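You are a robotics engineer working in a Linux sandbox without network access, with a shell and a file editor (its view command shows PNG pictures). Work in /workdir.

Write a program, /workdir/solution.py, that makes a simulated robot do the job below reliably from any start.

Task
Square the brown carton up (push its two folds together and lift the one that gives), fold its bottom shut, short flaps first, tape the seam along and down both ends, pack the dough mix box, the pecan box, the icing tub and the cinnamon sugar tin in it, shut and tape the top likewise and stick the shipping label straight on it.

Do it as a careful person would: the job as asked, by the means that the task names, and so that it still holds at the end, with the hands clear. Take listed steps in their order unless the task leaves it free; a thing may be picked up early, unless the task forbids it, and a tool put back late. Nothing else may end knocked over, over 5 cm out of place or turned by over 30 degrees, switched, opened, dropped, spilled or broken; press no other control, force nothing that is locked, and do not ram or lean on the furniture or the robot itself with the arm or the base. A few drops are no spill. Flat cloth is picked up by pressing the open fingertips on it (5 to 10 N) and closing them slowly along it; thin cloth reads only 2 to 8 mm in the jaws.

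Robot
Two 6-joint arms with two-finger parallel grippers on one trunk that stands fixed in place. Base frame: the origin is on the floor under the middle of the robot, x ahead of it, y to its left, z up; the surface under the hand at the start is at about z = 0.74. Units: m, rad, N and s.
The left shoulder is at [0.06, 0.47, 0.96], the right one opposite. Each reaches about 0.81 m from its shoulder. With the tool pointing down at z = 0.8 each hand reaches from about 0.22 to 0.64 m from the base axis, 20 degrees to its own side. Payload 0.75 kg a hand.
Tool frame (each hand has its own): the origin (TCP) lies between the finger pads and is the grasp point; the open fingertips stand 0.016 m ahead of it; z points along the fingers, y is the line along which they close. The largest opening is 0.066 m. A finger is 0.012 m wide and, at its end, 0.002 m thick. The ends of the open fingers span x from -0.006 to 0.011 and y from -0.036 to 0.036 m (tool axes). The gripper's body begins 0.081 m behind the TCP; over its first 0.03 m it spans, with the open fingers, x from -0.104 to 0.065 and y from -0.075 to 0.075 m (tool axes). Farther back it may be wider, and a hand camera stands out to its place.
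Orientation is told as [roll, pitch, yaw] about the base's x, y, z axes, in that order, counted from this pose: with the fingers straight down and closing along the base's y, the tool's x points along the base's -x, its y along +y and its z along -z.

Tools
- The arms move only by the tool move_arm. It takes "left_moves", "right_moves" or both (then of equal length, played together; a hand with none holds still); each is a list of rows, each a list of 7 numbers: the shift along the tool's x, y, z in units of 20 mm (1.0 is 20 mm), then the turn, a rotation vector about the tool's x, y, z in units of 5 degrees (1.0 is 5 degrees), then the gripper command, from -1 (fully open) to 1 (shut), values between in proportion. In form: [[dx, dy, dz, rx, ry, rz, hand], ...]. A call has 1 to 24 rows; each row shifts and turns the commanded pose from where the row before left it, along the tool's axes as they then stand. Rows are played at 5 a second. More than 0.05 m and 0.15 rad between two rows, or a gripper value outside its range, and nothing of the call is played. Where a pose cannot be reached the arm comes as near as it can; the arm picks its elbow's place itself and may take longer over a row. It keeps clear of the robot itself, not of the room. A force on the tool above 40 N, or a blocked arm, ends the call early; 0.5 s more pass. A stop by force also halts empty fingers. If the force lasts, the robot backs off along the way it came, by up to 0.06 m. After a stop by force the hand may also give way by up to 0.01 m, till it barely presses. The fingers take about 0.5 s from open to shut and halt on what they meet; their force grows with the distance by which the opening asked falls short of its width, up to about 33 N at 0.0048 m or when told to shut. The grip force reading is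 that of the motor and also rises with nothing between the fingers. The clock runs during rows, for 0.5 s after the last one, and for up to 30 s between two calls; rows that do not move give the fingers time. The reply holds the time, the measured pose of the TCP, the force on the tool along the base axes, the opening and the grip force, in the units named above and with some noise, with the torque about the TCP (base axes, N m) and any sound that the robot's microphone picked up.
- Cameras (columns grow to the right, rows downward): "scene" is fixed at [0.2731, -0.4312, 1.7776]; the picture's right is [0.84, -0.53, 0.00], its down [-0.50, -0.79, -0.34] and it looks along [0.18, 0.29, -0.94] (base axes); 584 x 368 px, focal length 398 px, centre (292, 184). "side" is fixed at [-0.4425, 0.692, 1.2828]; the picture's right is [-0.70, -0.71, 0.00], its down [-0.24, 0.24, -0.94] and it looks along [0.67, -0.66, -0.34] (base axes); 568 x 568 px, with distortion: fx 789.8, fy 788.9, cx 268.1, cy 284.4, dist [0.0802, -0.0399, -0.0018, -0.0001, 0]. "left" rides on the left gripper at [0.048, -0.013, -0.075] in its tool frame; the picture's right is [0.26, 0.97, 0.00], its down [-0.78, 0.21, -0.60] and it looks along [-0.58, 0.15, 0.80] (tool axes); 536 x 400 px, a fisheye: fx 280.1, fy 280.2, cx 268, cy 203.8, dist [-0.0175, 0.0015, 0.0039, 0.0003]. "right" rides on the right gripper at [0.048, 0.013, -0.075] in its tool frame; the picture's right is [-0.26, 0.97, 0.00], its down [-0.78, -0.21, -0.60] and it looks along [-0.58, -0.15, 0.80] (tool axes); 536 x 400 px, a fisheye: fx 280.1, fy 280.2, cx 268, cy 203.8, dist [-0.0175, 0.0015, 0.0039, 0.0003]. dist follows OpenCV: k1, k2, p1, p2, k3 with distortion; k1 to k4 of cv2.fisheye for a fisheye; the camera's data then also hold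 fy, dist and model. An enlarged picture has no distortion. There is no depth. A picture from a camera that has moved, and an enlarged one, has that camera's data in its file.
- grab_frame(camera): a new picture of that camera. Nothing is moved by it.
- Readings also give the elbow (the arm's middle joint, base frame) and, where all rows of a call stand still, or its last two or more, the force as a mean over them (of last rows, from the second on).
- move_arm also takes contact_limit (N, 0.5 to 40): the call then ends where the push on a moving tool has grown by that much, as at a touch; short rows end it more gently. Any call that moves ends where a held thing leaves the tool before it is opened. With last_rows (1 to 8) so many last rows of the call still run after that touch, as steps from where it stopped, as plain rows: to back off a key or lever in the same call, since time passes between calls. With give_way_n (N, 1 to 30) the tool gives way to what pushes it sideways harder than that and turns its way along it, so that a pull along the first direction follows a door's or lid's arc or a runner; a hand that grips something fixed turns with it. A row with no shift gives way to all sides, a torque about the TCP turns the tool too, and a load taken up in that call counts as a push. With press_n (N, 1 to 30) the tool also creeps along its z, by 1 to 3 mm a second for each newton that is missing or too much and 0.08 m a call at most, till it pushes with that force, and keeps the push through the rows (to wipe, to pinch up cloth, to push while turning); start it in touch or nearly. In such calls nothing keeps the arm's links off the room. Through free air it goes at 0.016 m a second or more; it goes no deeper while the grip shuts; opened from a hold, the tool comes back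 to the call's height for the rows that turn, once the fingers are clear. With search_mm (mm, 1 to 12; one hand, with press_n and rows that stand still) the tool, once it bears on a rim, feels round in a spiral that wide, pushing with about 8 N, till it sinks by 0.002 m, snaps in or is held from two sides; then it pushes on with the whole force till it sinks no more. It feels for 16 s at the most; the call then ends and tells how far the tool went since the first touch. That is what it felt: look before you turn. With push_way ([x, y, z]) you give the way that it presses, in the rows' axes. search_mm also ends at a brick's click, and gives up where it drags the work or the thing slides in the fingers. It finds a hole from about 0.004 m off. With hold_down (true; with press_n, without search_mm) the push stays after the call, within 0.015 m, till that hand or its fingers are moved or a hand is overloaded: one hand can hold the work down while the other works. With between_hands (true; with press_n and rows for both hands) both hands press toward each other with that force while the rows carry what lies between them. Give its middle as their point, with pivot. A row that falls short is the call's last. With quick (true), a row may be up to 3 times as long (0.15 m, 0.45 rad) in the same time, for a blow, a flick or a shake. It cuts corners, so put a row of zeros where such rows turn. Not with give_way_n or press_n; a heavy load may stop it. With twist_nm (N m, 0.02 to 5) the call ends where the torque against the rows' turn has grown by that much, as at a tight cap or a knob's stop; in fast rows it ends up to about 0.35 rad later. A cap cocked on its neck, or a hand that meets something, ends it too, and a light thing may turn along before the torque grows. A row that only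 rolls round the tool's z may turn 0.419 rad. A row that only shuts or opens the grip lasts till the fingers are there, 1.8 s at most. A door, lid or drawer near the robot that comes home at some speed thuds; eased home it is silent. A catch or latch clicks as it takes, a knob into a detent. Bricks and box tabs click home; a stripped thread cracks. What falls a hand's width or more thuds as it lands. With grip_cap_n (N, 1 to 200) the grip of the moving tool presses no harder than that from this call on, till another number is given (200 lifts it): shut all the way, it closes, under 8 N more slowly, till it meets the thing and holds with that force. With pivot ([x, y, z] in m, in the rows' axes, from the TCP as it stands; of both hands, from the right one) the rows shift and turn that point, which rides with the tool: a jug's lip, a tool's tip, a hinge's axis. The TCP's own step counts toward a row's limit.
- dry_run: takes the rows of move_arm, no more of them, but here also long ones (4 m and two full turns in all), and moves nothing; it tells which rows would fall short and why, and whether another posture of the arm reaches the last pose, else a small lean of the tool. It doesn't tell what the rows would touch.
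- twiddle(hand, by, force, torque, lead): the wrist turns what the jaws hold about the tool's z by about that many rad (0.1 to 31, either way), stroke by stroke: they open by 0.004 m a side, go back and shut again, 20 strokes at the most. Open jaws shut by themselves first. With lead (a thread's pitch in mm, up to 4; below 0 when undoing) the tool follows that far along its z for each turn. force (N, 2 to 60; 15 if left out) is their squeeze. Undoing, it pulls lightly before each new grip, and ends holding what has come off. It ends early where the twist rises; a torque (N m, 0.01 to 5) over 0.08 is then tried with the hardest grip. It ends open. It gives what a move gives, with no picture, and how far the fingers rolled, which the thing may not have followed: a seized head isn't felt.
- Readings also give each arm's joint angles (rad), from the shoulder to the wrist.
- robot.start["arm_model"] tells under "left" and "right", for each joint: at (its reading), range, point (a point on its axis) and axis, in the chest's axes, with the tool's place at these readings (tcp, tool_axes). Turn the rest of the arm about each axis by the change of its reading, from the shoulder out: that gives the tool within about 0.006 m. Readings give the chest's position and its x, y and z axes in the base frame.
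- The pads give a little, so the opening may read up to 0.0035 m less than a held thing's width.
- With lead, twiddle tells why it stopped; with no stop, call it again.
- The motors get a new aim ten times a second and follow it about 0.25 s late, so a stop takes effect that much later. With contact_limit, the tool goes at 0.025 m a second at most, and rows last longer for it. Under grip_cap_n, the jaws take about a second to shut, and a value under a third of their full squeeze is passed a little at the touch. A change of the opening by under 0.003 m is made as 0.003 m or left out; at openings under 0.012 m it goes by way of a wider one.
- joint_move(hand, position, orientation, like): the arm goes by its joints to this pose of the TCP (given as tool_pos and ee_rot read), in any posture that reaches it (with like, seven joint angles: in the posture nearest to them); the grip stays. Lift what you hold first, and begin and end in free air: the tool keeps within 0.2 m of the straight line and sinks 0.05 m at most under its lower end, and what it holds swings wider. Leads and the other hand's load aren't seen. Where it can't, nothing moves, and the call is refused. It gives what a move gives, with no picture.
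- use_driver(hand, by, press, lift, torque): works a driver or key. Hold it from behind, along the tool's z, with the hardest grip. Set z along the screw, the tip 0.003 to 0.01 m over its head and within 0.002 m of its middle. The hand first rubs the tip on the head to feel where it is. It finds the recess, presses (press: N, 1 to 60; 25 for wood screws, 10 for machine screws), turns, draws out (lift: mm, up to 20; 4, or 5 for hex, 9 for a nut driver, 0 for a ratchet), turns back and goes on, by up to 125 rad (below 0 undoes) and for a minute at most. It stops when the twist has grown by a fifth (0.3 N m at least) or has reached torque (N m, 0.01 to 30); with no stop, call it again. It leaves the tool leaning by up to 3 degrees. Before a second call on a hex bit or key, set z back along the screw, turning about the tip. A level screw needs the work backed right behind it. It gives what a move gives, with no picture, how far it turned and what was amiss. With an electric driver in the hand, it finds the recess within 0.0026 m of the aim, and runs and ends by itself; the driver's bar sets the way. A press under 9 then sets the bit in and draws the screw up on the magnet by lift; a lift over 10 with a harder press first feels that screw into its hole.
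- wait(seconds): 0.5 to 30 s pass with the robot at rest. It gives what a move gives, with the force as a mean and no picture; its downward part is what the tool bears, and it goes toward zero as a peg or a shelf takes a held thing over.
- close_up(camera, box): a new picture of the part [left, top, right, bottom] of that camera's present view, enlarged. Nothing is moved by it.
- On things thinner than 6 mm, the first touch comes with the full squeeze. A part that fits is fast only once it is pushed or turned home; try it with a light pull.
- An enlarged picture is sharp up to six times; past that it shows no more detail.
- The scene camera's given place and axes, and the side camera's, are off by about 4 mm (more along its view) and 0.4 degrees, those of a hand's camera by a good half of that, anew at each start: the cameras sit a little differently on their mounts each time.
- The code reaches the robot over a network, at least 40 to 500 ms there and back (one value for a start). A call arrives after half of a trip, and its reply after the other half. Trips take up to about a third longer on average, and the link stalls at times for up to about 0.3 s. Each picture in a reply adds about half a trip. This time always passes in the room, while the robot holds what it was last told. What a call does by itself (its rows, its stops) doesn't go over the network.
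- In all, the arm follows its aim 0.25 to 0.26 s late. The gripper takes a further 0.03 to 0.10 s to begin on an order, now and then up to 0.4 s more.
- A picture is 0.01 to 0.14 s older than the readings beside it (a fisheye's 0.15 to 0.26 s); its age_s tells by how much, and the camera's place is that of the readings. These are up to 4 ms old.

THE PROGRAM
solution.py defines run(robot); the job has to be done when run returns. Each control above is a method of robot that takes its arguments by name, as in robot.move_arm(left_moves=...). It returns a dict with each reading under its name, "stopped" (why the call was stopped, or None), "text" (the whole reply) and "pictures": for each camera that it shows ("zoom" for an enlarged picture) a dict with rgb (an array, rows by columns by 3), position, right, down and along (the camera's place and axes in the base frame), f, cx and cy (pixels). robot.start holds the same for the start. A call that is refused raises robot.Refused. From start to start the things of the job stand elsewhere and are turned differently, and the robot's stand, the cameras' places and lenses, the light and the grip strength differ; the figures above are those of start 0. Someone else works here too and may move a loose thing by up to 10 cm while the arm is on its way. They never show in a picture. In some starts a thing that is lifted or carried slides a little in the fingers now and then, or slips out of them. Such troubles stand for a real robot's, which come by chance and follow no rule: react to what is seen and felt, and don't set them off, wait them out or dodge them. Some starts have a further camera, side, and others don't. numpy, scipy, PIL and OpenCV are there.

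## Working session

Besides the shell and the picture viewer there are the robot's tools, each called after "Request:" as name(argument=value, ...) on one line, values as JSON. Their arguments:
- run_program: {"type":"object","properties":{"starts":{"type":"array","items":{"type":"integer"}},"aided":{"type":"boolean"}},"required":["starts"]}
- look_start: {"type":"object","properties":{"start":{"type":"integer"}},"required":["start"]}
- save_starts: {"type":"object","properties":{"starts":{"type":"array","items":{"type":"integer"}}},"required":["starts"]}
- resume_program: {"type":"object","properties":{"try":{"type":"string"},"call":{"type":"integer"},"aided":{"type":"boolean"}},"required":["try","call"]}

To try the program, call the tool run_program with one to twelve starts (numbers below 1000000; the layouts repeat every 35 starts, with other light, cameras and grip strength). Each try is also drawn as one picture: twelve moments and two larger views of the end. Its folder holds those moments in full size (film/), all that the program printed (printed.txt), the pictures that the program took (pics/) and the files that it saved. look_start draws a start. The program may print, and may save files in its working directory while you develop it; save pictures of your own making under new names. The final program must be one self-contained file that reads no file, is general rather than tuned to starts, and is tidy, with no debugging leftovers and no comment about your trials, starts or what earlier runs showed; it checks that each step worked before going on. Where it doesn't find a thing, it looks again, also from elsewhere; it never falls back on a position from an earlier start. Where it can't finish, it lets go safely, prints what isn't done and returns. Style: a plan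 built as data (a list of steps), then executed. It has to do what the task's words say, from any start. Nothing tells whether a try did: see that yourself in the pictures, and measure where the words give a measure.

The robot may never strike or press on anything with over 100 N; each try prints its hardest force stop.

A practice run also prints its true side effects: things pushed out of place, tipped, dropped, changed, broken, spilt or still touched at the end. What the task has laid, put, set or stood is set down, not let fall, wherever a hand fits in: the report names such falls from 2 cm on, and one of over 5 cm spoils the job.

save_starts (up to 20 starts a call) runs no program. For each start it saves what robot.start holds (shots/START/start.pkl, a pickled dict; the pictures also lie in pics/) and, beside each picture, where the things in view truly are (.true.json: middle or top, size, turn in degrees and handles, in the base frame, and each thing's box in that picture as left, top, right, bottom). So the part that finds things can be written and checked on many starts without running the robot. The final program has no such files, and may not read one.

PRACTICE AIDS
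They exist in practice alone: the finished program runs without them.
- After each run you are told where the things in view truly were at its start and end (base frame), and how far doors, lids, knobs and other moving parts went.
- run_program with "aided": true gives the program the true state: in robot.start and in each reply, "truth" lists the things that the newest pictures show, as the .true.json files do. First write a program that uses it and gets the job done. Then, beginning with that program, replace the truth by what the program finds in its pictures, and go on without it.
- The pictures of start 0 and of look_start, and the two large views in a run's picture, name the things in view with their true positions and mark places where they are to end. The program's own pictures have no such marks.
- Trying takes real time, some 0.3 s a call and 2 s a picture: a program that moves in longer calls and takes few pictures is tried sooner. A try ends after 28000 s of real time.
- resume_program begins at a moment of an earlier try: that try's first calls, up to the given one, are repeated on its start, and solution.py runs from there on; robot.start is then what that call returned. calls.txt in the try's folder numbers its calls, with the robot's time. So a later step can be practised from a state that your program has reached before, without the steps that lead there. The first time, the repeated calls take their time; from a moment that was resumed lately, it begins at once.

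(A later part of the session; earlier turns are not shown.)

```bash
cd /workdir && cat src/f_steps.py
```

```text
# The angle opened, the left hand's lean, the part of the carton's shift that is done, and the push.
UNFOLDING = (14, 24, 0, 22), (24, 34, 0.2, 18), (36, 45, 0.6, 14), (48, 55, 0.9, 10), (60, 55, 1, 8), (75, 55, 1, 5), (90, 55, 1, 5), (104, 55, 1, 5)
ACROSS = -0.09,
FACING = 46
DECK = vec(0.08, 0, 0.83)
GUN_WEIGHT, GUN_DROOP = 4, 4
PADS = vec(0.004, 0, 0.009)
GUN_GRIP, GUN_ROLLER, GUN_SLANT = vec(-0.040, -0.017, -0.002), vec(0.142, -0.051, 0), 60
GUN_BALLS = np.array([(11, 8, 0, 29), (62, 8, 0, 29), (36, 34, 0, 29), (36, -18, 0, 29), (100, -28, 0, 26),
                      (136, -43, 0, 24), (-90, -17, 0, 17), (-138, -17, 0, 17)]) / 1000


def outer_tip(hand):
    """The fingertip of an open hand that is the farther from the other hand, in the tool's frame."""
    return TIP + vec(0, hand.side * 0.033, 0)


def tip(hand):
    return hand.p + hand.R @ outer_tip(hand)


def gun_grasp(slant):
    """The tool's axes in the tape gun's, for fingers that slant toward the roller."""
    return frame(vec(np.sin(slant * DEG), 0, -np.cos(slant * DEG)), x=vec(1, 0, 0))


class Job:
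    """The steps of the job."""

    def __init__(self, robot):
        self.arms = Mover(robot)
        self.left, self.right = self.arms.hands
        self.eyes = Eyes(self.arms)
        self.room, self.park = self.arms.room, self.eyes.park
        self.attempt, self.sleeve, self.box = 0, None, None

    def move(self, *arguments, **options):
        stopped = self.arms.move(*arguments, **options)
        if stopped:
            raise Unfinished('a move was stopped: ' + stopped)

    def go(self, hand, way, **options):
        self.move(**{hand.name: way}, **options)

    def survey(self):
        self.eyes.survey()
        foot, facing = self.eyes.places[FLAT.name]
        self.sleeve = Sleeve(foot + 0.085 * heading(facing + 90), facing, 2)

    def pad(self, hand, point, lean, force=0, down=0, yaw=0):
        """The pose in which an open hand's outer fingertip is at a point beside the lying carton, and pushes toward it."""
        u = self.sleeve.u
        R = turn(UP, yaw) @ frame(leaning(hand.side * u, lean), y=u)
        return holding(point, R, OPEN, -hand.side * force * u - down * UP, outer_tip(hand))

    def unfold(self):
        """Push the two outer folds together, and lift the one that gives till the carton is square."""
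        arms, left, right, sleeve = self.arms, self.left, self.right, self.sleeve
        floor = {left: 0, right: 0}
        beside = np.concatenate([block.corners() for thing in (FEEDER, *GOODS) for block in self.room[thing.name]]) - sleeve.c
        needed = max([0] + [0.13 + p[2] - p @ sleeve.u for p in beside if abs(p @ sleeve.v) < 0.15])

        def backstop(across, early, shift, first, yaw):
            def pose(along, up, lean, force=0):
                return self.pad(left, sleeve.at(0.12 + along, up + floor[left], across), max(lean, first), force, 0, yaw)

            def stage(g, lean, part, force):
                inward, rise = 0.066 * heading(max(lean, first))[:2] * (np.cos(yaw * DEG), 1)
                held_off = max(0, inward - (rise - 0.002) / np.tan(g * DEG) + 0.004 / np.sin(g * DEG))
                return pose(held_off - moved(early, shift, g, part), 0.002 * (g > 14), lean, force)

            return ([pose(0.008, 0.09, 0), pose(0.008, 0.01, 0), pose(0.006, 0, 0), pose(0, 0, 0, 4), pose(-early, -0.001, 24, 4),
                     pose(-early, -0.001, 24, 22)] + [stage(*values) for values in UNFOLDING])

        def lifter(across, early, shift, first):
            def pose(along, up, force=0, down=0, lean=first):
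                return self.pad(right, sleeve.at(along, up + floor[right], across), lean, force, down)

            def stage(g, _, part, force):
                along, up = folds(g)[2]
                down = np.interp(g, (48, 75, 104), (-1, 6, 20))
                return pose(along - moved(early, shift, g, part), up + 0.004, force, down, first if g < 20 else 20)

            height = (0.007, 0.009, 0.005)[self.attempt % 3]
            return ([pose(-0.299, 0.09), pose(-0.299, 0.01), pose(-0.297, height), pose(-0.29, height, 4),
                     pose(-0.29 - early, height, 4), pose(-0.29 - early, height, 22)] + [stage(*values) for values in UNFOLDING])

        def moved(early, shift, g, part):
            late = min(0.03, max(0, shift - early))
            return early + part * max(0, shift - early - late) + np.interp(g, (48, 88), (0, late))

        found, rules = [], dict(ignore=('carton', 'table'), gap=0.01)
        shifts = np.clip(sleeve.c[1] + 0.17, needed, 0.13), needed, needed + 0.03, needed + 0.06
        for cost, *shared in choices(ACROSS, (0, 0.015, 0.03), shifts):
            rights = arms.ways(right, lifter, [(c, *shared, lean) for c, lean in choices((20, 12))], **rules)
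            options = choices((24, 16, 34, 8, 45, 55), (0, 15, 30, 45))
            lefts = rights and arms.ways(left, backstop, [(c, *shared, *own) for c, *own in options], **rules)
            if lefts:
                found.append((lefts[0].merit + rights[0].merit - cost, lefts[0], rights[0]))
        if not found:
            raise Unfinished('there is no room for the hands at the folds')
        ways = max(found, key=lambda entry: entry[0])[1:]
        note('unfold', *ways)
        arms.enter(*ways)
        self.move(*(way.poses[1] for way in ways), step=0.015)
        arms.settle(left, right)
        for hand in arms.hands:
            if arms.feel(hand, -UP, 0.024) is None:
                raise Unfinished('the table is not felt beside the carton')
            floor[hand] = tip(hand)[2] - TABLE
        log('floor', floor[left], floor[right])
        paths = backstop(*ways[0].option), lifter(*ways[1].option)
        self.move(*(path[2] for path in paths), step=0.005)
        arms.settle(right, within=0.001)
        for k in range(3, len(paths[0])):
            self.move(*(path[k] for path in paths), step=0.003 if k < 6 else 0.006, spin=3)
            see('k%d %.4f %s' % (k, np.linalg.norm(tip(left) - tip(right)), (tip(right) - sleeve.c) @ np.column_stack([sleeve.u, UP])), None)
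        self.across = ways[0].option[0]
        self.sleeve = Sleeve(sleeve.at((tip(right) - sleeve.c) @ sleeve.u - folds(UNFOLDING[-1][0])[2, 0]), sleeve.facing, 90)
        self.room['carton'] = self.sleeve.walls()

    def overbend(self):
        """Bend the opened carton past square and hold it there, so that it springs back to square."""
        left, right, sleeve = self.left, self.right, self.sleeve

        def pose(g, down=0, force=0):
            along, up = folds(g)[2]
            return self.pad(right, sleeve.at(along, up + 0.004, self.across), 20, force, down)

        self.go(right, pose(UNFOLDING[-1][0], 28, 2), step=0.004)
        see('press')
        self.go(left, left.goal.but(0.04 * sleeve.u + 0.1 * UP, push=NO_PUSH), step=0.012)
        self.park(left)
        for g, down in ((112, 20), (120, 14), (128, 10), (135, 10)):
            self.go(right, pose(g, down, 2), step=0.006)
            see('g%d' % g, None)
        self.arms.take(self.arms.robot.wait(seconds=10))
        see('held')
        self.go(right, [pose(g, 4) for g in (125, 112, 100)] + [pose(90)], step=0.008)
        see('back')
        self.go(right, pose(90).but(0.05 * UP - 0.015 * sleeve.u), step=0.006)
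        self.sleeve = self.eyes.lying(sleeve)

    def model(self, box):
        self.box = box
        self.room['carton'], self.room['flaps'] = box.walls(), box.flaps()
        return box

    def stand_up(self, place, goal, below):
        """Take the lying carton by its uppermost near flap, and stand it on its far end with flaps this long below."""
        arms, hand = self.arms, self.right
        self.park(self.left, self.right)
        front, facing = self.eyes.lying()
        u, v = heading(facing + 90), heading(facing)
        self.room['carton'] = [Block(front + 0.087 * UP, (0.281, 0.25, 0.178), np.column_stack([v, u, UP]))]
        self.room['flaps'] = []

        def path(skew, side, aside, first, last):
            def pose(point, pitch, swung, grip):
                R = turn(UP, swung) @ turn(u, pitch) @ frame(turn(UP, skew) @ v, y=-side * UP)
                return holding(point, R, grip)

            edge = front + aside * u - 0.098 * v + 0.175 * UP
            end = place + 0.087 * heading(goal) + aside * heading(goal + 90)
            poses = [pose(edge - 0.06 * v + 0.09 * UP, first, 0, OPEN), pose(edge - 0.055 * v + 0.02 * UP, first, 0, OPEN),
                     pose(edge, first, 0, OPEN), pose(edge + 0.004 * v + 0.02 * UP, first, 0, SHUT)]
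            for part, back, height, tilt, pitch, swung in (
                    (0.15, 0, 0.235, 0.3, 42, 0), (0.3, 0, 0.26, 0.6, 60, 0), (0.45, 0, 0.265, 0.8, 80, 0.1),
                    (0.8, 0.05, 0.235, 1, last + 6, 0.7), (1, 0.03, 0.21, 1, last + 3, 1), (1, 0.005, 0.19, 1, last, 1)):
                point = vec(*(edge + (end - edge) * part)[:2], TABLE + height + tilt * below) - back * heading(goal)
                poses.append(pose(point, pitch, swung * (goal - facing), SHUT))
            clear = poses[-1].but(0.02 * UP, grip=jaw(0.04))
            return poses + [clear, clear.but(0.03 * UP - 0.07 * heading(goal))]

        way = arms.choose(hand, path, choices((15, 25, 5, -10), (1, -1), (-0.01, -0.04), (25, 35), (91, 87, 83, 79)),
                          ignore=('carton',))
        note('T1', way)
        arms.enter(way)
        self.go(hand, way.poses[1:3], step=0.015)
        self.go(hand, way.poses[3], step=0.005)
        arms.grip(hand, SHUT)
        see('pinch')
        self.go(hand, way.poses[4:-2], step=0.012, spin=4)
        see('carried')
        arms.feel(hand, -UP, 0.05, 0.004)
        arms.grip(hand, jaw(0.04))
        self.go(hand, way.poses[-2:], step=0.015)
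        see('stood')
        self.model(Carton(place + (TABLE + WALL + below) * UP, goal))

    def clamp(self, track, squeeze, options):
        """Take the carton between two fingertips on its end walls, and lead it through a track of places and axes."""
        arms = self.arms

        def tip(end):
            def path(lean, away, roll):
                toward = turn(UP, away) @ vec(0, end, 0)
                R = frame(leaning(toward, lean), x=-UP) @ turn(UP, -end * roll)

                def pose(middle, axes, out, push=0):
                    u = end * axes[:, 1]
                    return holding(middle + (HALF_LONG + out) * u, axes @ R, SHUT, -push * u)

                return ([pose(*track[0], 0.05).but(0.04 * UP), pose(*track[0], 0.025), pose(*track[0], 0)]
                        + [pose(*stop, 0, squeeze) for stop in track]
                        + [pose(*track[-1], 0.02), pose(*track[-1], 0.05).but(0.04 * UP)])
            return path

        ways = [arms.choose(hand, tip(hand.side), options, ignore=('carton', 'flaps')) for hand in arms.hands]
        note('clamp', *ways)
        arms.enter(*ways)
        self.move(*(way.poses[1] for way in ways))
        arms.settle(*arms.hands)
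        self.move(*(way.poses[2:4] for way in ways), step=0.008)
        see('touch')
        for k in range(3, len(track) + 3, 2):
            self.move(*(way.poses[k:min(k + 2, len(track) + 3)] for way in ways), step=0.006, spin=3)
            see('k%d' % k)
        self.move(*(way.poses[-2:] for way in ways), step=0.008)
        see('free')

    def swivel(self, place, facing, squeeze=5, leans=(40, 32, 50)):
        """Slide and turn the shut carton on the table."""
        self.park(self.left, self.right)
        box = self.model(self.eyes.standing(self.box))
        goal = Carton((*place[:2], box.c[2]), facing, box.angles.values())
        self.clamp([(box.c + (goal.c - box.c) * t - 0.025 * UP, turn(UP, box.facing + (facing - box.facing) * t))
                    for t in np.linspace(0, 1, 5)], squeeze, choices(leans, (0, -20, 20, -40), (0, 180)))
        self.model(goal)

    def tip_over(self):
        """Lay the carton on its far wall, with its open top toward the robot."""
        self.park(self.left, self.right)
        box = self.model(self.eyes.standing(self.box))
        lever = vec(-HALF_WIDE - 0.048, 0, WALL + FLAP - 0.03)

        def stop(angle):
            R = turn(vec(0, 1, 0), angle)
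            ahead = max(0, ((R - turn(vec(0, 1, 0), 50)) @ lever)[0])
            middle = box.at(0, -0.048 + ahead, TABLE - box.c[2] + (R @ lever)[2] + 0.003 * (angle > 0))
            return middle, box.R @ turn(vec(0, 1, 0), min(angle, 48))

        self.clamp([stop(angle) for angle in np.linspace(0, 90, 10)], 12, choices((97,), (0, -10, 10), (-30, -20, -10)))

    def fold_short(self):
        """Fold both short flaps in, and bend a long one over them so that it keeps them down."""
        arms, left, right = self.arms, self.left, self.right
        self.park(left, right)
        box = self.model(self.eyes.standing(self.box))
        u, v = box.u, box.v
        angles = np.linspace(0, 97, 9)

        def two_tips(lean):
            R = frame(leaning(u, lean), x=u)
            ready = holding(box.on(LEFT, 0, 0.066, 0.03), R, OPEN)
            poses = [holding(box.on(LEFT, a, 0.066), R, OPEN) for a in angles]
            return [ready.but(0.03 * UP + 0.01 * u), ready] + poses + [poses[-1].but(0.09 * u + 0.05 * UP)]

        def one_pad(lean, tilt):
            R = frame(turn(u, -tilt) @ leaning(-u, lean), x=-v)
            pad = TIP + vec(0, 0.033 * np.sign(-u @ R[:, 1]), 0)
            ready = holding(box.on(RIGHT, 0, 0.07, 0.02), R, OPEN, offset=pad)
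            poses = [holding(box.on(RIGHT, a, 0.07), R, OPEN, offset=pad) for a in angles]
            wedge = holding(box.at(0, -0.005, -0.024), R, OPEN)
            return [ready.but(0.045 * UP), ready] + poses + [wedge.but(0.012 * UP), wedge, wedge.but(-0.14 * R[:, 2])]

        rules = dict(ignore=('flaps',), touch=('carton',))
        pusher = arms.choose(left, two_tips, choices((58, 52, 65, 72)), **rules)
        wedger = arms.choose(right, one_pad, choices((8,), (12, 18, 6)), **rules)
        note('S1', pusher, wedger)
        arms.enter(wedger, pusher)
        self.move(pusher.poses[1], wedger.poses[1])
        see('beside')
        self.move(pusher.poses[2:11], wedger.poses[2:11], step=0.01)
        see('shorts')
        self.go(right, wedger.poses[11:13], step=0.005)
        self.go(left, pusher.poses[11], step=0.015)
        see('wedged')
        box.angles.update({LEFT: 100, RIGHT: 100})
        self.model(box)

    def fold_long(self):
        """Fold both long flaps over the short ones, and keep them shut with the left hand's two fingertips."""
        arms, left, right = self.arms, self.left, self.right
        box = self.model(self.eyes.standing(self.box))
        u, v = box.u, box.v

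        def pinch(lean, side):
            def pose(angle, back, grip):
                hinge, along, _ = box.flap(FAR, angle)
                z = -along * np.cos(lean * DEG) - u * np.sin(lean * DEG)
                return holding(hinge + 0.038 * along + 0.072 * u - back * z, frame(z, x=-side * u), grip)

            return ([pose(0, 0.09, jaw(0.05)), pose(0, 0, jaw(0.05))] + [pose(a, 0, SHUT) for a in (16, 32, 48, 64, 52, 40)]
                    + [pose(40, 0.09, jaw(0.03))])

        def finger(lean, away):
            def pose(angle, along=0.07, off=0.003):
                return holding(box.on(NEAR, angle, 0.062, off) + along * u, R, SHUT)

            toward = heading(box.facing + away)
            R = frame(leaning(toward, lean), x=toward)
            return ([pose(0, off=0.03).but(0.04 * UP), pose(0, off=0.03)] + [pose(a) for a in (0, 15, 30, 45, 60, 75, 88)]
                    + [pose(88, -0.04), pose(90, -0.04, 0.08)])

        def straddle(lean, along):
            R = frame(leaning(u, lean), x=u)
            return [holding(box.at(along, across, up), R, OPEN)
                    for across, up in ((0.035, 0.095), (0.032, 0.055), (0.012, 0.038), (0, 0.02), (0, 0.002))]

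        rules = dict(ignore=('flaps',), touch=('carton',), gap=0.01)
        bender = arms.choose(left, pinch, choices((52, 58, 46, 64, 70), (1, -1)), **rules)
        closer = arms.choose(right, finger, choices((35, 28, 45), (210, 230, 190)), **rules)
        holder = arms.choose(left, straddle, choices((50, 56, 44), (0.045, 0.06)), **rules)
        note('S3', bender, closer, holder)
        arms.enter(bender)
        self.go(left, bender.poses[1], step=0.015)
        arms.grip(left, SHUT)
        see('pinch')
        self.go(left, bender.poses[2:6], spin=4)
        see('bent')
        arms.grip(right, SHUT)
        self.go(right, right.goal.but(-0.14 * right.goal.R[:, 2]), step=0.012)
        box.angles[FAR] = 60
        self.model(box)
        see('out')
        arms.enter(closer)
        self.go(right, closer.poses[1])
        self.move([bender.poses[k].but(push=-force * v) for k, force in zip((5, 5, 5, 5, 6, 7, 7), (0, 3, 4, 3, 1.5, 0, 0))],
                  closer.poses[2:9], step=0.01, spin=4)
        see('near')
        self.go(right, closer.poses[9], step=0.015)
        self.go(right, closer.poses[9].but(-0.006 * UP, push=-12 * UP), step=0.005)
        see('near shut')
        arms.grip(left, jaw(0.03))
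        self.go(left, bender.poses[8], step=0.015)
        box.angles.update({LEFT: 90, RIGHT: 90, NEAR: 90, FAR: 35})
        self.model(box)
        see('released')
        arms.enter(holder)
        self.go(left, holder.poses[1:], step=0.01)
        self.go(left, holder.poses[-1].but(-0.008 * UP, push=-14 * UP), step=0.005)
        see('both')
        self.go(right, [closer.poses[9], closer.poses[10]], step=0.015)
        box.angles[FAR] = 90
        self.model(box)
        see('held')

    def splay(self):
        """Bend both long flaps outward, each hand against the other."""
        arms = self.arms
        self.park(self.left, self.right)
        box = self.model(self.eyes.standing(self.box))
        u, v = box.u, box.v

        def path(side, along, R, grip):
            def pose(angle, off=-0.004, force=0):
                return holding(box.on(side, angle, 0.06, off) + along * u, R, grip, force * box.flap(side, angle)[2])

            return ([pose(0, -0.035).but(0.06 * UP), pose(0, -0.035), pose(0)]
                    + [pose(a, force=-0.15 * a) for a in (-12, -24, -36, -48)] + [pose(-15), pose(-10).but(0.07 * UP)])

        def one_tip(lean, away, side):
            toward = turn(UP, away) @ u
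            return path(FAR, 0.06, frame(leaning(toward, lean), x=side * toward), SHUT)

        def two_tips(side, skew):
            return path(NEAR, 0.04, frame(-UP, x=turn(UP, skew) @ v * side), OPEN)

        rules = dict(touch=('carton', 'flaps'), gap=0.01)
        ways = arms.pair(arms.ways(self.left, one_tip, choices((45, 52, 60), (0, 15, 30), (1, -1)), **rules),
                         arms.ways(self.right, two_tips, choices((1, -1), (0, -15, 15)), **rules))
        note('splay', *ways)
        arms.enter(*ways)
        self.move(*(way.poses[1:3] for way in ways), step=0.01)
        see('in')
        self.move(*(way.poses[3:7] for way in ways), step=0.006)
        see('wide')
        self.move(*(way.poses[7:] for way in ways), step=0.01)
        see('splayed')

    def pick(self, hand, good, leans):
        """Take one of the goods from where it stands. Returns the tool's axes and its depth in the good's frame."""
        arms = self.arms
        foot, facing = self.eyes.good(good)
        self.room[good.name] = [Block(foot + good.size[2] / 2 * UP, good.size, turn(UP, facing))]
        height = good.size[2] - 0.018

        def grasp(lean):
            return frame(leaning(vec(1, 0, 0), lean), x=vec(1, 0, 0))

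        def path(lean, yaw):
            R = turn(UP, facing + yaw) @ grasp(lean)
            down = holding(foot + height * UP, R, OPEN)
            return [down.but(-0.07 * R[:, 2]), down, down.but(0.09 * UP, grip=SHUT)]

        yaws = range(0, 360, 30 if good.round else 180)
        way = arms.choose(hand, path, [(0.06 * k, lean, yaw) for k, lean in enumerate(leans) for yaw in yaws], touch=(good.name,))
        note('pick', way)
        arms.enter(way)
        arms.settle(hand)
        self.go(hand, way.poses[1], step=0.01)
        arms.play({hand: [hand.goal.but(grip=SHUT)] * 7}, grip_cap_n=20)
        see('grasp', P=hand.p)
        del self.room[good.name]
        R = grasp(way.option[0])
        sole = TIP - height * UP @ R
        spots = [vec(x, 0, z) for x in np.linspace(-1, 1, 3) * (good.size[0] - good.size[1]) / 2 for z in (0.024, good.size[2] - 0.024)]
        hand.carry(np.array([(*(sole + spot @ R), good.size[1] / 2) for spot in spots]), good.weight, sole)
        self.go(hand, way.poses[2], step=0.012)
        return R

    def put(self, way, good):
        """Go down a way with one of the goods till it stands, let go, and go back up."""
        arms, hand = self.arms, way.hand
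        arms.enter(way)
        arms.settle(hand)
        self.go(hand, way.poses[1:], step=0.01)
        see('down', P=hand.p)
        log(arms.feel(hand, -UP, 0.04))
        hand.carry()
        arms.grip(hand, jaw(good.size[1] + 0.01))
        see('let go', P=hand.p)
        self.go(hand, [pose.but(grip=hand.goal.grip) for pose in way.poses[-2::-1]], step=0.015)
        arms.grip(hand, OPEN)

    def relay(self, good):
        """Set one of the goods where the right hand can take it."""
        grasp = self.pick(self.left, good, (15, -15, 25, -25, 35, -35, 45, -45))

        def path(yaw):
            down = holding(DECK + 0.012 * UP, turn(UP, yaw) @ grasp, SHUT, offset=self.left.point)
            return [down.but(0.1 * UP), down.but(0.04 * UP), down]

        way = self.arms.choose(self.left, path, [(0, yaw) for yaw in range(0, 360, 30)], touch=('stand',))
        note('relay', way)
        self.put(way, good)
        self.park(self.left)

    def pack(self, good):
        """Set one of the goods into its quarter of the carton, tilted so that the hand keeps to the middle."""
        box = self.model(self.eyes.standing(self.box))
        grasp = self.pick(self.right, good, (-12,))
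        along, across = good.berth

        def path(tilt):
            def pose(part, height):
                R = turn(box.u, -np.sign(across) * tilt * part) @ turn(UP, box.facing + 90 * np.sign(along)) @ grasp
                return holding(box.at(along * (0.6 + 0.4 * part), across * part, height - WALL), R, SHUT, offset=self.right.point)

            return [pose(0.3, WALL + FLAP + 0.03), pose(0.5, 0.14), pose(1, 0.09), pose(1, 0.026)]

        way = self.arms.choose(self.right, path, choices((12, 15, 9)), touch=('carton',), gap=0.005, width=good.size[1])
        note('pack', way)
        self.put(way, good)

    def fetch_gun(self):
        arms, hand = self.arms, self.right
        centre, facing = self.gun_home = self.eyes.gun()
        G = turn(UP, facing)

        def path(skew, roll, slant):
            R = G @ turn(UP, skew) @ turn(vec(1, 0, 0), roll) @ gun_grasp(slant)
            grasp = holding(centre + G @ GUN_GRIP, R, jaw(0.05), offset=PADS)
            return [grasp.but(0.07 * UP), grasp, grasp.but(0.04 * UP, grip=SHUT), grasp.but(0.16 * UP, grip=SHUT)]

        way = arms.choose(hand, path, choices((0, -7, 7, -14, 14), (0, -6, 6), (15, 5)), touch=('table',), gap=0.01)
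        note('gun', way)
        arms.enter(way)
        self.go(hand, way.poses[1], step=0.01)
        arms.settle(hand)
        arms.grip(hand, SHUT)
        arms.grip(hand, SHUT)
        self.go(hand, way.poses[2], step=0.01)
        self.go(hand, way.poses[3], step=0.015)
        self.gun_way = way
        self.carry_gun()
        self.go(hand, hand.goal.but(0.14 * UP, R=hand.goal.R @ turn(vec(0, 1, 0), 35)))
        arms.play({hand: [hand.goal] * 10}, grip_cap_n=14)
        arms.grip(hand, SHUT, grip_cap_n=200)

    def carry_gun(self):
        grasp = gun_grasp(GUN_SLANT)
        self.right.carry(np.column_stack([(GUN_BALLS[:, :3] - GUN_GRIP) @ grasp + PADS, GUN_BALLS[:, 3]]), GUN_WEIGHT,
                         (GUN_ROLLER - GUN_GRIP) @ grasp + PADS)

    def tape(self):
        """Hold the long flaps shut, and run the gun up one end, along the seam and down the other end."""
        arms, left, right = self.arms, self.left, self.right
        box = self.model(self.eyes.standing(self.box))
        u, v, end, shift = box.u, box.v, HALF_LONG + 0.014, np.zeros(3)

        def fingertip(lean, away):
            toward = heading(box.facing + away)
            R = frame(leaning(toward, lean), x=toward)
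            return [holding(box.at(0.06, 0.064, up), R, SHUT) for up in (0.04, -0.002)]

        def roller(along, up, tilt, push=NO_PUSH):
            R = turn(u, -GUN_DROOP) @ frame(-v, x=turn(v, tilt) @ -UP) @ gun_grasp(GUN_SLANT)
            return holding(box.at(along, 0, up) + shift, R, SHUT, push, right.point)

        def on_top(along):
            return along, 0.014, np.interp(along, (-end, -0.04, 0.08), (first, middle, -30))

        def stroke(*tilts):
            nonlocal first, middle, last
            first, middle, last = tilts
            return ([roller(-end - 0.005, 0.028, first), roller(-end - 0.025, 0.01, first), roller(-end - 0.025, -0.048, first),
                     roller(-end + 0.02, -0.048, first)] + [roller(*on_top(a)) for a in np.linspace(-0.11, end + 0.015, 7)]
                    + [roller(end, 0, last), roller(end - 0.02, -0.06, last), roller(end + 0.03, -0.06, last + 15),
                       roller(end + 0.06, 0.05, last + 25)])

        def press(station, push, follow=0.8):
            """Press the roller on at a station, and let the track follow the surface. Tells whether tape was drawn."""
            arms.heard = ''
            self.go(right, roller(*station, push), step=0.006, spin=3)
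            shift[:] -= follow * unit(push) * (unit(push) @ right.lag()) if follow else 0
            drawn = arms.heard.count('rip')
            tell('%.3f %.3f' % station[:2])
            return drawn

        def lay(stations, push, patience):
            """Roll along stations; where no tape is drawn for a while, go back and try beside the track."""
            laid = 0
            for aside in (-0.012, 0.024, -0.036, 0.048, None):
                for k in range(laid, len(stations)):
                    if press(stations[k], push):
                        laid = k
                        if stations[k] == stations[-1]:
                            return
                    elif k - laid >= patience:
                        break
                else:
                    return
                if aside is None:
                    raise Unfinished('the tape does not stick')
                self.go(right, right.goal.but(-0.008 * unit(push), push=NO_PUSH), step=0.006)
                shift[:] += aside * v
                self.go(right, roller(*stations[laid]).but(-0.008 * unit(push)), step=0.01)

        first = middle = last = 0
        rules = dict(ignore=('flaps', 'carton'))
        bracer = arms.choose(left, fingertip, choices((48, 42, 55), (45, 55, 35, 65)), gap=0.005, **rules)
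        runner = arms.choose(right, stroke, choices((-4, -12), (-15, -22), (-70, -62)), width=0.022, **rules)
        note('tape', bracer, runner)
        stroke(*runner.option)
        arms.enter(runner)
        self.go(right, runner.poses[0])
        arms.settle(right)
        tell('hover', 'scene')
        self.go(right, runner.poses[1:3], step=0.015)
        self.go(left, left.goal.but(push=-50 * UP - 2 * u))
        shift += u * (arms.feel(right, u, 0.08, 0.004) - 0.025)
        lay([(-end, up, first) for up in (-0.048, -0.048, -0.048)], 9.5 * u, 2)
        lay([(-end, up, first) for up in (-0.048, -0.036, -0.024, -0.012, 0)], 9.5 * u, 3)
        press((-end + 0.004, 0.018, first), 4 * u, 0)
        press((-end + 0.016, 0.019, first), NO_PUSH, 0)
        lay([on_top(along) for along in (-0.12, *np.arange(-0.12, -0.03, 0.014))], -22 * UP, 4)
        self.go(left, left.goal.but(0.05 * UP, push=NO_PUSH), step=0.015)
        arms.grip(left, SHUT)
        self.go(left, bracer.poses, step=0.015)
        lay([on_top(along) for along in np.arange(-0.036, 0.07, 0.014)], -22 * UP, 3)
        self.go(left, left.goal.but(push=-50 * UP + 2 * u))
        for along in np.arange(0.07, 0.17, 0.006):
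            press(on_top(along), -22 * UP, 0)
            if right.lag()[2] > 0.005:
                break
            shift[2] -= 0.5 * right.lag()[2]
        for up, tilt, push in ((0.008, -40, -10 * UP - 2 * u), (0.004, -50, -4 * UP - 4 * u), (0.002, -60, -7 * u)):
            press((along, up, tilt), push, 0)
        lay([(along, up, last) for up in (0.002, 0.002, 0.002, -0.008, -0.018, -0.028, -0.038)], -9.5 * u, 3)
        press((along, -0.048, last), -9.5 * u)
        tell('down', 'side', 0.2)
        for tilt in (-60, -50, -42, -35):
            press((along, -0.048, tilt), -5 * u, 0)
        tell('cut', 'side', 0.15)
        for out, up in ((0.03, -0.05), (0.06, -0.03), (0.07, 0.02), (0.07, 0.06), (0.07, 0.09)):
            press((along + out, up, -45), NO_PUSH, 0)
        self.go(left, bracer.poses[0].but(0.05 * UP), step=0.015)
        tell('off', 'side', 0.24)

    def return_gun(self):
        arms, hand, way = self.arms, self.right, self.gun_way
        self.park(self.left)
        arms.travel(hand, way.q[3])
        self.go(hand, way.poses[2], step=0.01)
        self.go(hand, way.poses[1].but(0.003 * UP, grip=SHUT), step=0.005)
        hand.carry()
        arms.grip(hand, jaw(0.05))
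        self.go(hand, way.poses[0], step=0.01)
        box = self.box
        arms.grip(hand, OPEN)
        arms.enter(arms.choose(hand, lambda k, a: [Pose(box.at(-0.25, -0.03, -0.02), frame(leaning(turn(UP, k) @ -box.u, a), x=-box.u))], choices((0, -30, -60), (20, 10, 30))))
        arms.look('right')
        tell('end', 'scene', 0.4)
```

```bash
cd /workdir && cat src/e1_lens.py src/e2_fit.py src/e3_eyes.py
```

```text
PARK = vec(0, -35, 125, 0, 80, 0) * DEG
SURVEY = np.array([(75, 0, 125, -60, 65, -25), (25, 35, 70, 0, 80, -100), (15, 25, 90, -130, -50, -50),
                   (85, 45, 60, 115, -70, 40), (10, 15, 115, 95, 55, 55), (70, 55, 35, -25, 65, 155)]) * DEG
ARM_SPREAD = np.r_[vec(1.2, 0.3, 0.2, 2.5, 2.5, 2.5) * DEG, [0.002] * 3, [0.003] * 3]
SCENE_SPREAD = np.r_[[0.004] * 3, [0.005] * 3]


def landmarks(view):
    """Marks in a picture that is laid flat on the table: their places there, their rays in the camera, their looks."""
    origin, pitch = vec(0.15, -0.7, TABLE + 0.02), 0.001
    grid = origin + pitch * np.stack(np.meshgrid(np.arange(900), np.arange(1300), 0), -1)[:, :, 0]
    uv = view.project(grid).astype(np.float32)
    grey = cv2.cvtColor(view.rgb, cv2.COLOR_RGB2GRAY)
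    lit = cv2.erode(cv2.dilate((grey > 70).astype(np.uint8), np.ones((7, 7))), np.ones((13, 13)), borderValue=0)
    usable = cv2.remap(lit, uv, None, cv2.INTER_NEAREST)
    usable &= np.linalg.norm(grid - view.p, axis=-1) < 2.4 * (view.p[2] - origin[2])
    flat, sift = cv2.remap(grey, uv, None, cv2.INTER_CUBIC), cv2.SIFT_create(1500, 3, 0.02, enable_precise_upscale=True)
    marks = [cv2.KeyPoint(*k.pt, k.size, 0, k.response, k.octave)
             for k in {k.pt: k for k in sift.detect(flat, usable) if k.size < 14}.values()]
    if len(marks) < 3:
        return None
    marks, looks = sift.compute(flat, marks)
    places = origin + pitch * np.array([(*k.pt, 0) for k in marks])
    rays = (places - view.p) @ view.R
    return places, rays / np.linalg.norm(rays, axis=1, keepdims=True), np.sqrt(looks / looks.sum(1, keepdims=True))


def alike(a, b):
    """The numbers of the landmarks that two pictures share."""
    unlike = 2 - 2 * a[2] @ b[2].T
    unlike[cdist(a[0], b[0]) > 0.15] = 4
    best, two = unlike.argmin(1), np.partition(unlike, 1, axis=1)[:, :2]
    sure = np.flatnonzero((two[:, 0] < np.minimum(0.5 * two[:, 1], 0.12)) & (unlike.argmin(0)[best] == np.arange(len(best))))
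    return sure, best[sure]


class Cameras:
    """Pictures with the true places of their cameras."""

    def __init__(self, arms):
        self.arms, self.robot = arms, arms.robot
        self.hands = {hand.name: hand for hand in arms.hands}
        self.errors = {'scene': np.zeros(6), 'left': np.zeros(12), 'right': np.zeros(12)}
        self.scene, self.palettes = View(self.robot.start['pictures']['scene']), {}

    def true(self, camera, view, q, error):
        """A view put where it truly was; a hand's error holds six joint offsets and then its camera's shift and turn."""
        if camera == 'scene':
            return view.placed(view.p + error[:3], rotmat(error[3:]) @ view.R)
        chain = self.hands[camera].nominal
        p, R, _, _ = chain.forward(np.array([q, q + error[:6]]))
        return view.placed(p[1] + R[1] @ ((view.p - p[0]) @ R[0] + error[6:9]), R[1] @ rotmat(error[9:]) @ R[0].T @ view.R)

    def shoot(self, camera, point=None, radius=None):
        """A picture as it is told, with the posture that it was taken in; the scene's can be enlarged round a point."""
        if camera != 'scene':
            self.arms.take(self.robot.wait(seconds=0.5))
            return camera, View(self.robot.grab_frame(camera=camera)['pictures'][camera]), self.hands[camera].q
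        if point is None:
            return camera, View(self.robot.grab_frame(camera=camera)['pictures'][camera]), None
        size = vec(*self.scene.rgb.shape[1::-1])
        half = np.minimum(radius * self.scene.f / np.linalg.norm(point - self.scene.p), size / 2)
        middle = np.clip(self.scene.project(point), half, size - half)
        box = [float(v) for v in (*(middle - half), *(middle + half))]
        return camera, View(self.robot.close_up(camera=camera, box=box)['pictures']['zoom']), None

    def develop(self, shot):
        """A picture with its true place and its pixels sorted by colour; those of the arms count as unknown."""
        camera = shot[0]
        view = self.true(*shot, self.errors[camera])
        view.masks = self.palettes[camera].sort(view.rgb)
        if camera != 'scene':
            view.masks['black'] &= ~self.palettes[camera].blind
        return view

    def look(self, camera, point=None, radius=None):
        return self.develop(self.shoot(camera, point, radius))

    def calibrate(self, shots):
        """Find the errors of joints and cameras that make the rays to each landmark meet. Tells whether they do."""
        marks = [landmarks(view) for _, view, _ in shots]
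        links = []
        for i, j in itertools.combinations([k for k, found in enumerate(marks) if found], 2):
            a, b = alike(marks[i], marks[j])
            if shots[j][0] != 'scene':
                links += [(i, j, *marks[i][1][m], *marks[j][1][n]) for m, n in list(zip(a, b))[::1 + len(a) // 80]]
        if len(links) < 200:
            return False
        links = np.array(links)
        i, j = links[:, :2].T.astype(int)
        spread = np.r_[SCENE_SPREAD, ARM_SPREAD, ARM_SPREAD]

        def errors(x):
            return dict(zip(self.errors, np.split(x * spread, (6, 18))))

        def misses(x):
            error = errors(x)
            views = [self.true(*shot, error[shot[0]]) for shot in shots]
            p, R = np.array([view.p for view in views]), np.array([view.R for view in views])
            a, b = np.einsum('nij,nj->ni', R[i], links[:, 2:5]), np.einsum('nij,nj->ni', R[j], links[:, 5:])
            na, nb = np.cross(p[j] - p[i], a), np.cross(p[j] - p[i], b)
            return (na * b).sum(1) / np.sqrt((na ** 2 + nb ** 2).sum(1) + 1e-12)

        x = np.zeros(len(spread))
        for scale in (0.05, 0.03, 0.02, 0.01, 0.005, 0.003, 0.002, 0.002, 0.002, 0.002):
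            miss = misses(x)
            slopes = np.array([(misses(x + 1e-4 * e) - miss) / 1e-4 for e in np.eye(len(x))])
            weighted = slopes * (scale / (scale ** 2 + miss ** 2)) ** 2
            x -= np.linalg.solve(weighted @ slopes.T + np.eye(len(x)), weighted @ miss + x)
        self.errors = errors(x)
        self.palettes = {name: Palette([view for camera, view, _ in shots if camera == name]) for name in self.errors}
        for name, hand in self.hands.items():
            hand.chain = hand.nominal.shifted(self.errors[name][:6])
            hand.read(self.arms.reply)
            hand.goal = Pose(*hand.chain.forward(hand.goal_q)[:2], hand.goal.grip)
        met = np.abs(misses(x)) < 0.004
        log('calib',len(links),met.mean(),np.median(np.abs(misses(x)))*280)
        return met.mean() > 0.6


HUES = {'card': (-72, -42, 0.18, 0.56), 'orange': (-68, -32, 0.56, 3), 'yellow': (-110, -70, 0.45, 3),
        'red': (-32, 15, 0.35, 3), 'green': (-168, -122, 0.22, 3), 'blue': (132, 168, 0.38, 3)}
CROP, PITCH = 256, 0.005


class Palette:
    """Sorts the pixels of one camera by colour, measured against the grey of the table."""

    def __init__(self, views):
        rgb = np.concatenate([view.rgb[::3, ::3].reshape(-1, 3) for view in views])
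        rgb = rgb[(rgb[:, 1] > np.median(rgb[:, 1])) & (rgb.max(1) < 250)]
        self.grey = np.zeros(2)
        for near in (0.2, 0.12, 0.06):
            tint = self.tint(rgb)
            neutral = np.linalg.norm(tint, axis=-1) < near
            self.grey += np.median(tint[neutral], axis=0)
        self.level = np.median(rgb[neutral, 1])
        brightest = np.max([view.rgb.max(-1) for view in views], axis=0)
        self.blind = cv2.dilate((brightest < 0.6 * self.level).astype(np.uint8), np.ones((9, 9))) > 0

    def tint(self, rgb):
        logs = np.log(rgb + 8.0)
        return logs[..., ::2] - logs[..., 1:2] - self.grey

    def sort(self, rgb):
        rgb = cv2.GaussianBlur(rgb.astype(np.float32), (0, 0), 0.7)
        tint, light = self.tint(rgb), rgb.max(-1) / self.level
        hue, depth = np.arctan2(tint[..., 1], tint[..., 0]) / DEG, np.linalg.norm(tint, axis=-1)
        masks = {name: (hue > first) & (hue < last) & (depth > low) & (depth < high) & (light > 0.17)
                 for name, (first, last, low, high) in HUES.items()}
        plain = ~np.any(list(masks.values()), axis=0)
        masks.update(card=masks['card'] & (light > 0.42), pale=plain & (light > 0.68), black=plain & (light < 0.5))
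        return masks


def evidence(view, colours):
    """For each pixel: 1 where it has one of the colours, -1 where bare table shows, 0 where something may be in front."""
    wanted = np.any([view.masks[name] for name in colours], axis=0)
    return wanted.astype(np.float32) - (view.masks['pale'] & ~wanted)


class Crop:
    """The evidence of one picture round a point, as a pinhole camera that is aimed there would see it."""

    def __init__(self, view, values, point, radius):
        self.p, self.R = view.p, frame(point - view.p, x=view.R[:, 0])
        self.f = CROP / 2 * np.linalg.norm(point - view.p) / radius
        xy = (np.stack(np.meshgrid(*[np.arange(CROP)] * 2), -1) - CROP / 2) / self.f
        uv = view.project(self.p + np.dstack([xy, np.ones((CROP, CROP))]) @ self.R.T).astype(np.float32)
        self.values = cv2.remap(values, uv, None, cv2.INTER_LINEAR)

    def cover(self, parts, signs=()):
        """The pixels that convex parts cover, each with the sign of the last part there (1 unless given)."""
        mask = np.zeros((CROP, CROP), np.float32)
        seen = (np.concatenate(parts) - self.p) @ self.R
        uv = (16 * (seen[:, :2] / np.maximum(seen[:, 2:], 0.02) * self.f + CROP / 2)).astype(np.int32)
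        first = 0
        for part, sign in itertools.zip_longest(parts, signs, fillvalue=1):
            cv2.fillConvexPoly(mask, cv2.convexHull(uv[first:first + len(part)]), sign, shift=4)
            first += len(part)
        return mask


def fit(crops, shape, guesses, steps, signs=()):
    """The numbers for which a shape covers the most evidence; the share of it that the best picture bears out, and that is gainsaid."""
    def merit(x):
        parts = shape(*x)
        return sum(np.vdot(crop.cover(parts, signs), crop.values) for crop in crops)

    def climb(x, scales):
        best = merit(x)
        for scale in scales:
            for _ in range(12):
                before = best
                for step in scale * np.vstack([np.diag(steps), -np.diag(steps)]):
                    tried = merit(x + step)
                    if tried > best:
                        x, best = x + step, tried
                if best == before:
                    break
        return x

    x = climb(max((climb(vec(*guess), (1, 0.5, 0.25)) for guess in guesses), key=merit), (0.12, 0.06, 0.03))
    covers = [crop.cover(shape(*x), signs) for crop in crops]
    covered = [(crop.values * cover)[cover != 0] for crop, cover in zip(crops, covers)]
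    every = np.concatenate(covered)
    return x, max((part > 0.5).sum() / max(1, len(part)) for part in covered), (every < -0.5).sum() / max(1, np.abs(every).sum())


def votes(views, colours, z, region):
    """A grid of places on a level, within x and y limits, and how much the pictures speak for some colours there."""
    grid = np.stack(np.meshgrid(*(np.arange(*limits, PITCH) for limits in region), z), -1)[:, :, 0]
    return grid, sum(cv2.remap(evidence(view, colours), view.project(grid).astype(np.float32), None, cv2.INTER_LINEAR).clip(-0.3)
                     for view in views)


def spot(views, colours, z, size, region):
    """The place on a level where the pictures show the most of some colours."""
    grid, counts = votes(views, colours, z, region)
    return grid.reshape(-1, 3)[cv2.GaussianBlur(counts, (0, 0), size / 3 / PITCH).argmax()]


def laid(blocks, z):
    """The shape of a rigid thing on a level: its parts for a place and a heading."""
    parts = [block.corners() for block in blocks]

    def shape(x, y, facing):
        R = np.array([heading(facing), heading(facing + 90), UP])
        return [part @ R + (x, y, z) for part in parts]
    return shape


BOARD = TABLE + 0.005
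LENS, GAZE = vec(0.048, 0, -0.075), vec(-0.27, 0, 0.96)
SURVEY_SPOTS = (0.43, -0.3), (0.43, 0.12), (0.75, -0.1)


class Thing:
    """A rigid thing: its size, the blocks that fill it, and the colours and blocks that it is known by."""

    def __init__(self, name, size, colours, blocks=None, shown=None, signs=(), headings=(-30, 0, 30)):
        self.name, self.size, self.colours, self.signs, self.headings = name, vec(*size), colours, signs, headings
        self.round = size[0] == size[1]
        self.blocks = blocks or [Block(size[2] / 2 * UP, size, drum=self.round)]
        self.shown = shown or self.blocks


class Good(Thing):
    """A thing to be packed, with its weight and its place along and across the carton."""

    def __init__(self, name, size, colour, weight, berth, shown=None):
        super().__init__(name, size, (colour,), shown=shown, headings=(0,) if size[0] == size[1] else (-60, 0, 60))
        self.weight, self.berth = weight, berth


GOODS = (Good('dough mix box', (0.11, 0.052, 0.068), 'yellow', 2, (-0.045, -0.037)),
         Good('pecan box', (0.09, 0.046, 0.052), 'green', 1, (0.05, 0.04)),
         Good('icing tub', (0.054, 0.054, 0.058), 'blue', 1, (0.058, -0.037), [Block(0.054 * UP, (0.055, 0.055, 0.008), drum=True)]),
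         Good('cinnamon sugar tin', (0.046, 0.046, 0.07), 'red', 1, (-0.055, 0.04)))
FLAT = Thing('carton', (0.281, 0.41, 0.012), ('card',), [Block(0.006 * UP, (0.281, 0.402, 0.011)), Block(0.006 * UP, (WALL, 0.411, 0.011))])
FEEDER = Thing('label feeder', (0.118, 0.12, 0.075), ('black',),
               [Block(0.0375 * UP, (0.118, 0.12, 0.075)), Block((-0.026, 0, 0.075), (0.114, 0.076, 0))], signs=(1, -1))
GUN_BLOCKS = [Block((0.0365, 0.008, 0.029), (0.11, 0.11, 0.05), drum=True), Block((-0.087, -0.017, 0.029), (0.132, 0.02, 0.034)),
              Block((0.125, -0.04, 0.029), (0.07, 0.05, 0.058))]
GUN = Thing('tape gun', (0.31, 0.13, 0.058), ('orange', 'red'), GUN_BLOCKS, GUN_BLOCKS[:2])


def around(point, radius):
    return [(value - radius, value + radius) for value in point[:2]]


def locate(thing, views, level, region):
    """The foot and the heading of a thing on a level within x and y limits, or None where the pictures don't show it."""
    rough = spot(views, thing.colours, level + 0.8 * thing.size[2], thing.size[:2].min(), region)
    reach = np.linalg.norm(thing.size)
    crops = [Crop(view, evidence(view, thing.colours), rough, 0.8 * reach) for view in views]
    steps = 0.08 * reach, 0.08 * reach, 10 * (not thing.round)
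    x, seen, gainsaid = fit(crops, laid(thing.shown, level), [(*rough[:2], a) for a in thing.headings], steps, thing.signs)
    log('  ', thing.name, x, '%.2f %.2f' % (seen, gainsaid))
    return (vec(*x[:2], level), x[2]) if seen > 0.4 and gainsaid < 0.45 else None


class Eyes:
    """Finds the things of the job, and keeps the arms' picture of the room up to date."""

    def __init__(self, arms):
        self.arms, self.room, self.cameras = arms, arms.room, Cameras(arms)
        self.places, self.edge = {}, None

    def park(self, *hands):
        for hand in hands:
            self.arms.travel(hand, PARK)

    def survey(self):
        """Look at the table from several postures, learn how far hands and cameras are from their readings, and take stock."""
        arms, cameras = self.arms, self.cameras
        self.room['unknown'] = [Block((0.45, 0, 0.79), (0.7, 1.6, 0.12)), Block((0.8, 0, 0.95), (0.36, 1.6, 0.6))]
        self.park(*arms.hands)
        shots = [cameras.shoot('scene', vec(x, y, TABLE), 0.2) for x, y in SURVEY_SPOTS]
        for hand in arms.hands:
            for q in SURVEY:
                arms.travel(hand, q)
                shots.append(cameras.shoot(hand.name))
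            self.park(hand)
        shots.append(cameras.shoot('right'))
        self.shots = shots
        if not cameras.calibrate(shots):
            raise Unfinished('the pictures do not agree with each other')
        views = [cameras.develop(shot) for shot in shots]
        grid, pale = votes(views, ('pale', 'card'), TABLE, ((0.15, 0.45), (-0.6, 0.4)))
        self.edge = grid[0, 3 + np.argmax(pale.mean(0)[6:] - pale.mean(0)[:-6]), 0]
        self.furnish()
        self.find(FLAT, TABLE, ((0.25, 0.65), (-0.5, 0.05)), arms.right, views)
        self.find(GUN, TABLE, ((0.3, 0.7), (-0.85, -0.3)), arms.right, views)
        self.find(FEEDER, TABLE, ((0.42, 0.75), (-0.1, 0.4)), arms.left, views)
        for good in GOODS:
            self.find(good, BOARD, ((0.2, 0.6), (-0.1, 0.48)), arms.left, views)
        del self.room['unknown']

    def furnish(self):
        """Put the table into the room, and keep the arms from its far part, where the leaflet stands."""
        self.room['table'] = [Block((self.edge + 0.5, 0, TABLE - 0.1), (1.02, 3, 0.2))]
        self.room['leaflet'] = [Block((self.edge + 0.62, 0, 0.85), (0.4, 1.6, 0.9), turn(vec(0, 1, 0), 20))]

    def peek(self, hand, point, distance, sides):
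        """A picture of a point by a hand's camera, from the first of some sides that the arm can look from."""
        def path(side, lean, more):
            R = frame(leaning(heading(side), lean), x=heading(side))
            return [holding(point, R, OPEN, offset=LENS + (distance + more) * GAZE)]

        self.arms.enter(self.arms.choose(hand, path, choices(sides, (35, 50, 20, 65), (0, 0.05, -0.05)), gap=0.04))
        return self.cameras.look(hand.name)

    def find(self, thing, level, region, hand, views=None):
        """Locate a thing, from above and by a hand's camera; where it isn't seen, that hand looks from elsewhere."""
        middle, radius = vec(*np.mean(region, axis=1), level), np.ptp(region, axis=1).max() / 2 + thing.size.max() / 2
        views = views or [self.cameras.look('scene', middle, radius), self.cameras.look(hand.name)]
        found = locate(thing, views, level, region)
        for side in (180, 180 - 45 * hand.side, 180 + 45 * hand.side):
            if found:
                break
            views = [self.peek(hand, middle, 0.32, (side, side + 20, side - 20)), self.cameras.look('scene', middle, radius)]
            found = locate(thing, views, level, region)
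        if not found:
            raise Unfinished('the %s is not to be seen' % thing.name)
        self.places[thing.name] = found
        self.room[thing.name] = [block.moved(*found) for block in thing.blocks]
        return found

    def watch(self, point, radius):
        """Pictures of a point from above and from both sides."""
        arms = self.arms
        self.park(*arms.hands)
        return [self.cameras.look('scene', point, radius), self.peek(arms.left, point, 0.46, (125, 110, 140)),
                self.peek(arms.right, point, 0.46, (-135, -150, -120))]

    def lying(self, prior):
        """The lying carton, seen anew."""
        middle = prior.at(0, 0.08)
        views = self.watch(middle, 0.33)
        crops = [Crop(view, evidence(view, ('card', 'orange')), middle, 0.36) for view in views]
        guesses = [(*prior.at(along)[:2], prior.facing, angle) for along in (0, -0.06, 0.06) for angle in (90, 45, 5)]
        x, seen, gainsaid = fit(crops, lambda x, y, *rest: [wall.corners() for wall in Sleeve((x, y), *rest, prior.beyond).walls()],
                                guesses, (0.02, 0.02, 8, 10))
        keep('lying', views, x, seen, gainsaid)
        if seen < 0.5 or gainsaid > 0.1:
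            raise Unfinished('the lying carton is not to be seen')
        sleeve = Sleeve(x[:2], *x[2:], prior.beyond)
        self.room['carton'] = sleeve.walls()
        return sleeve
```

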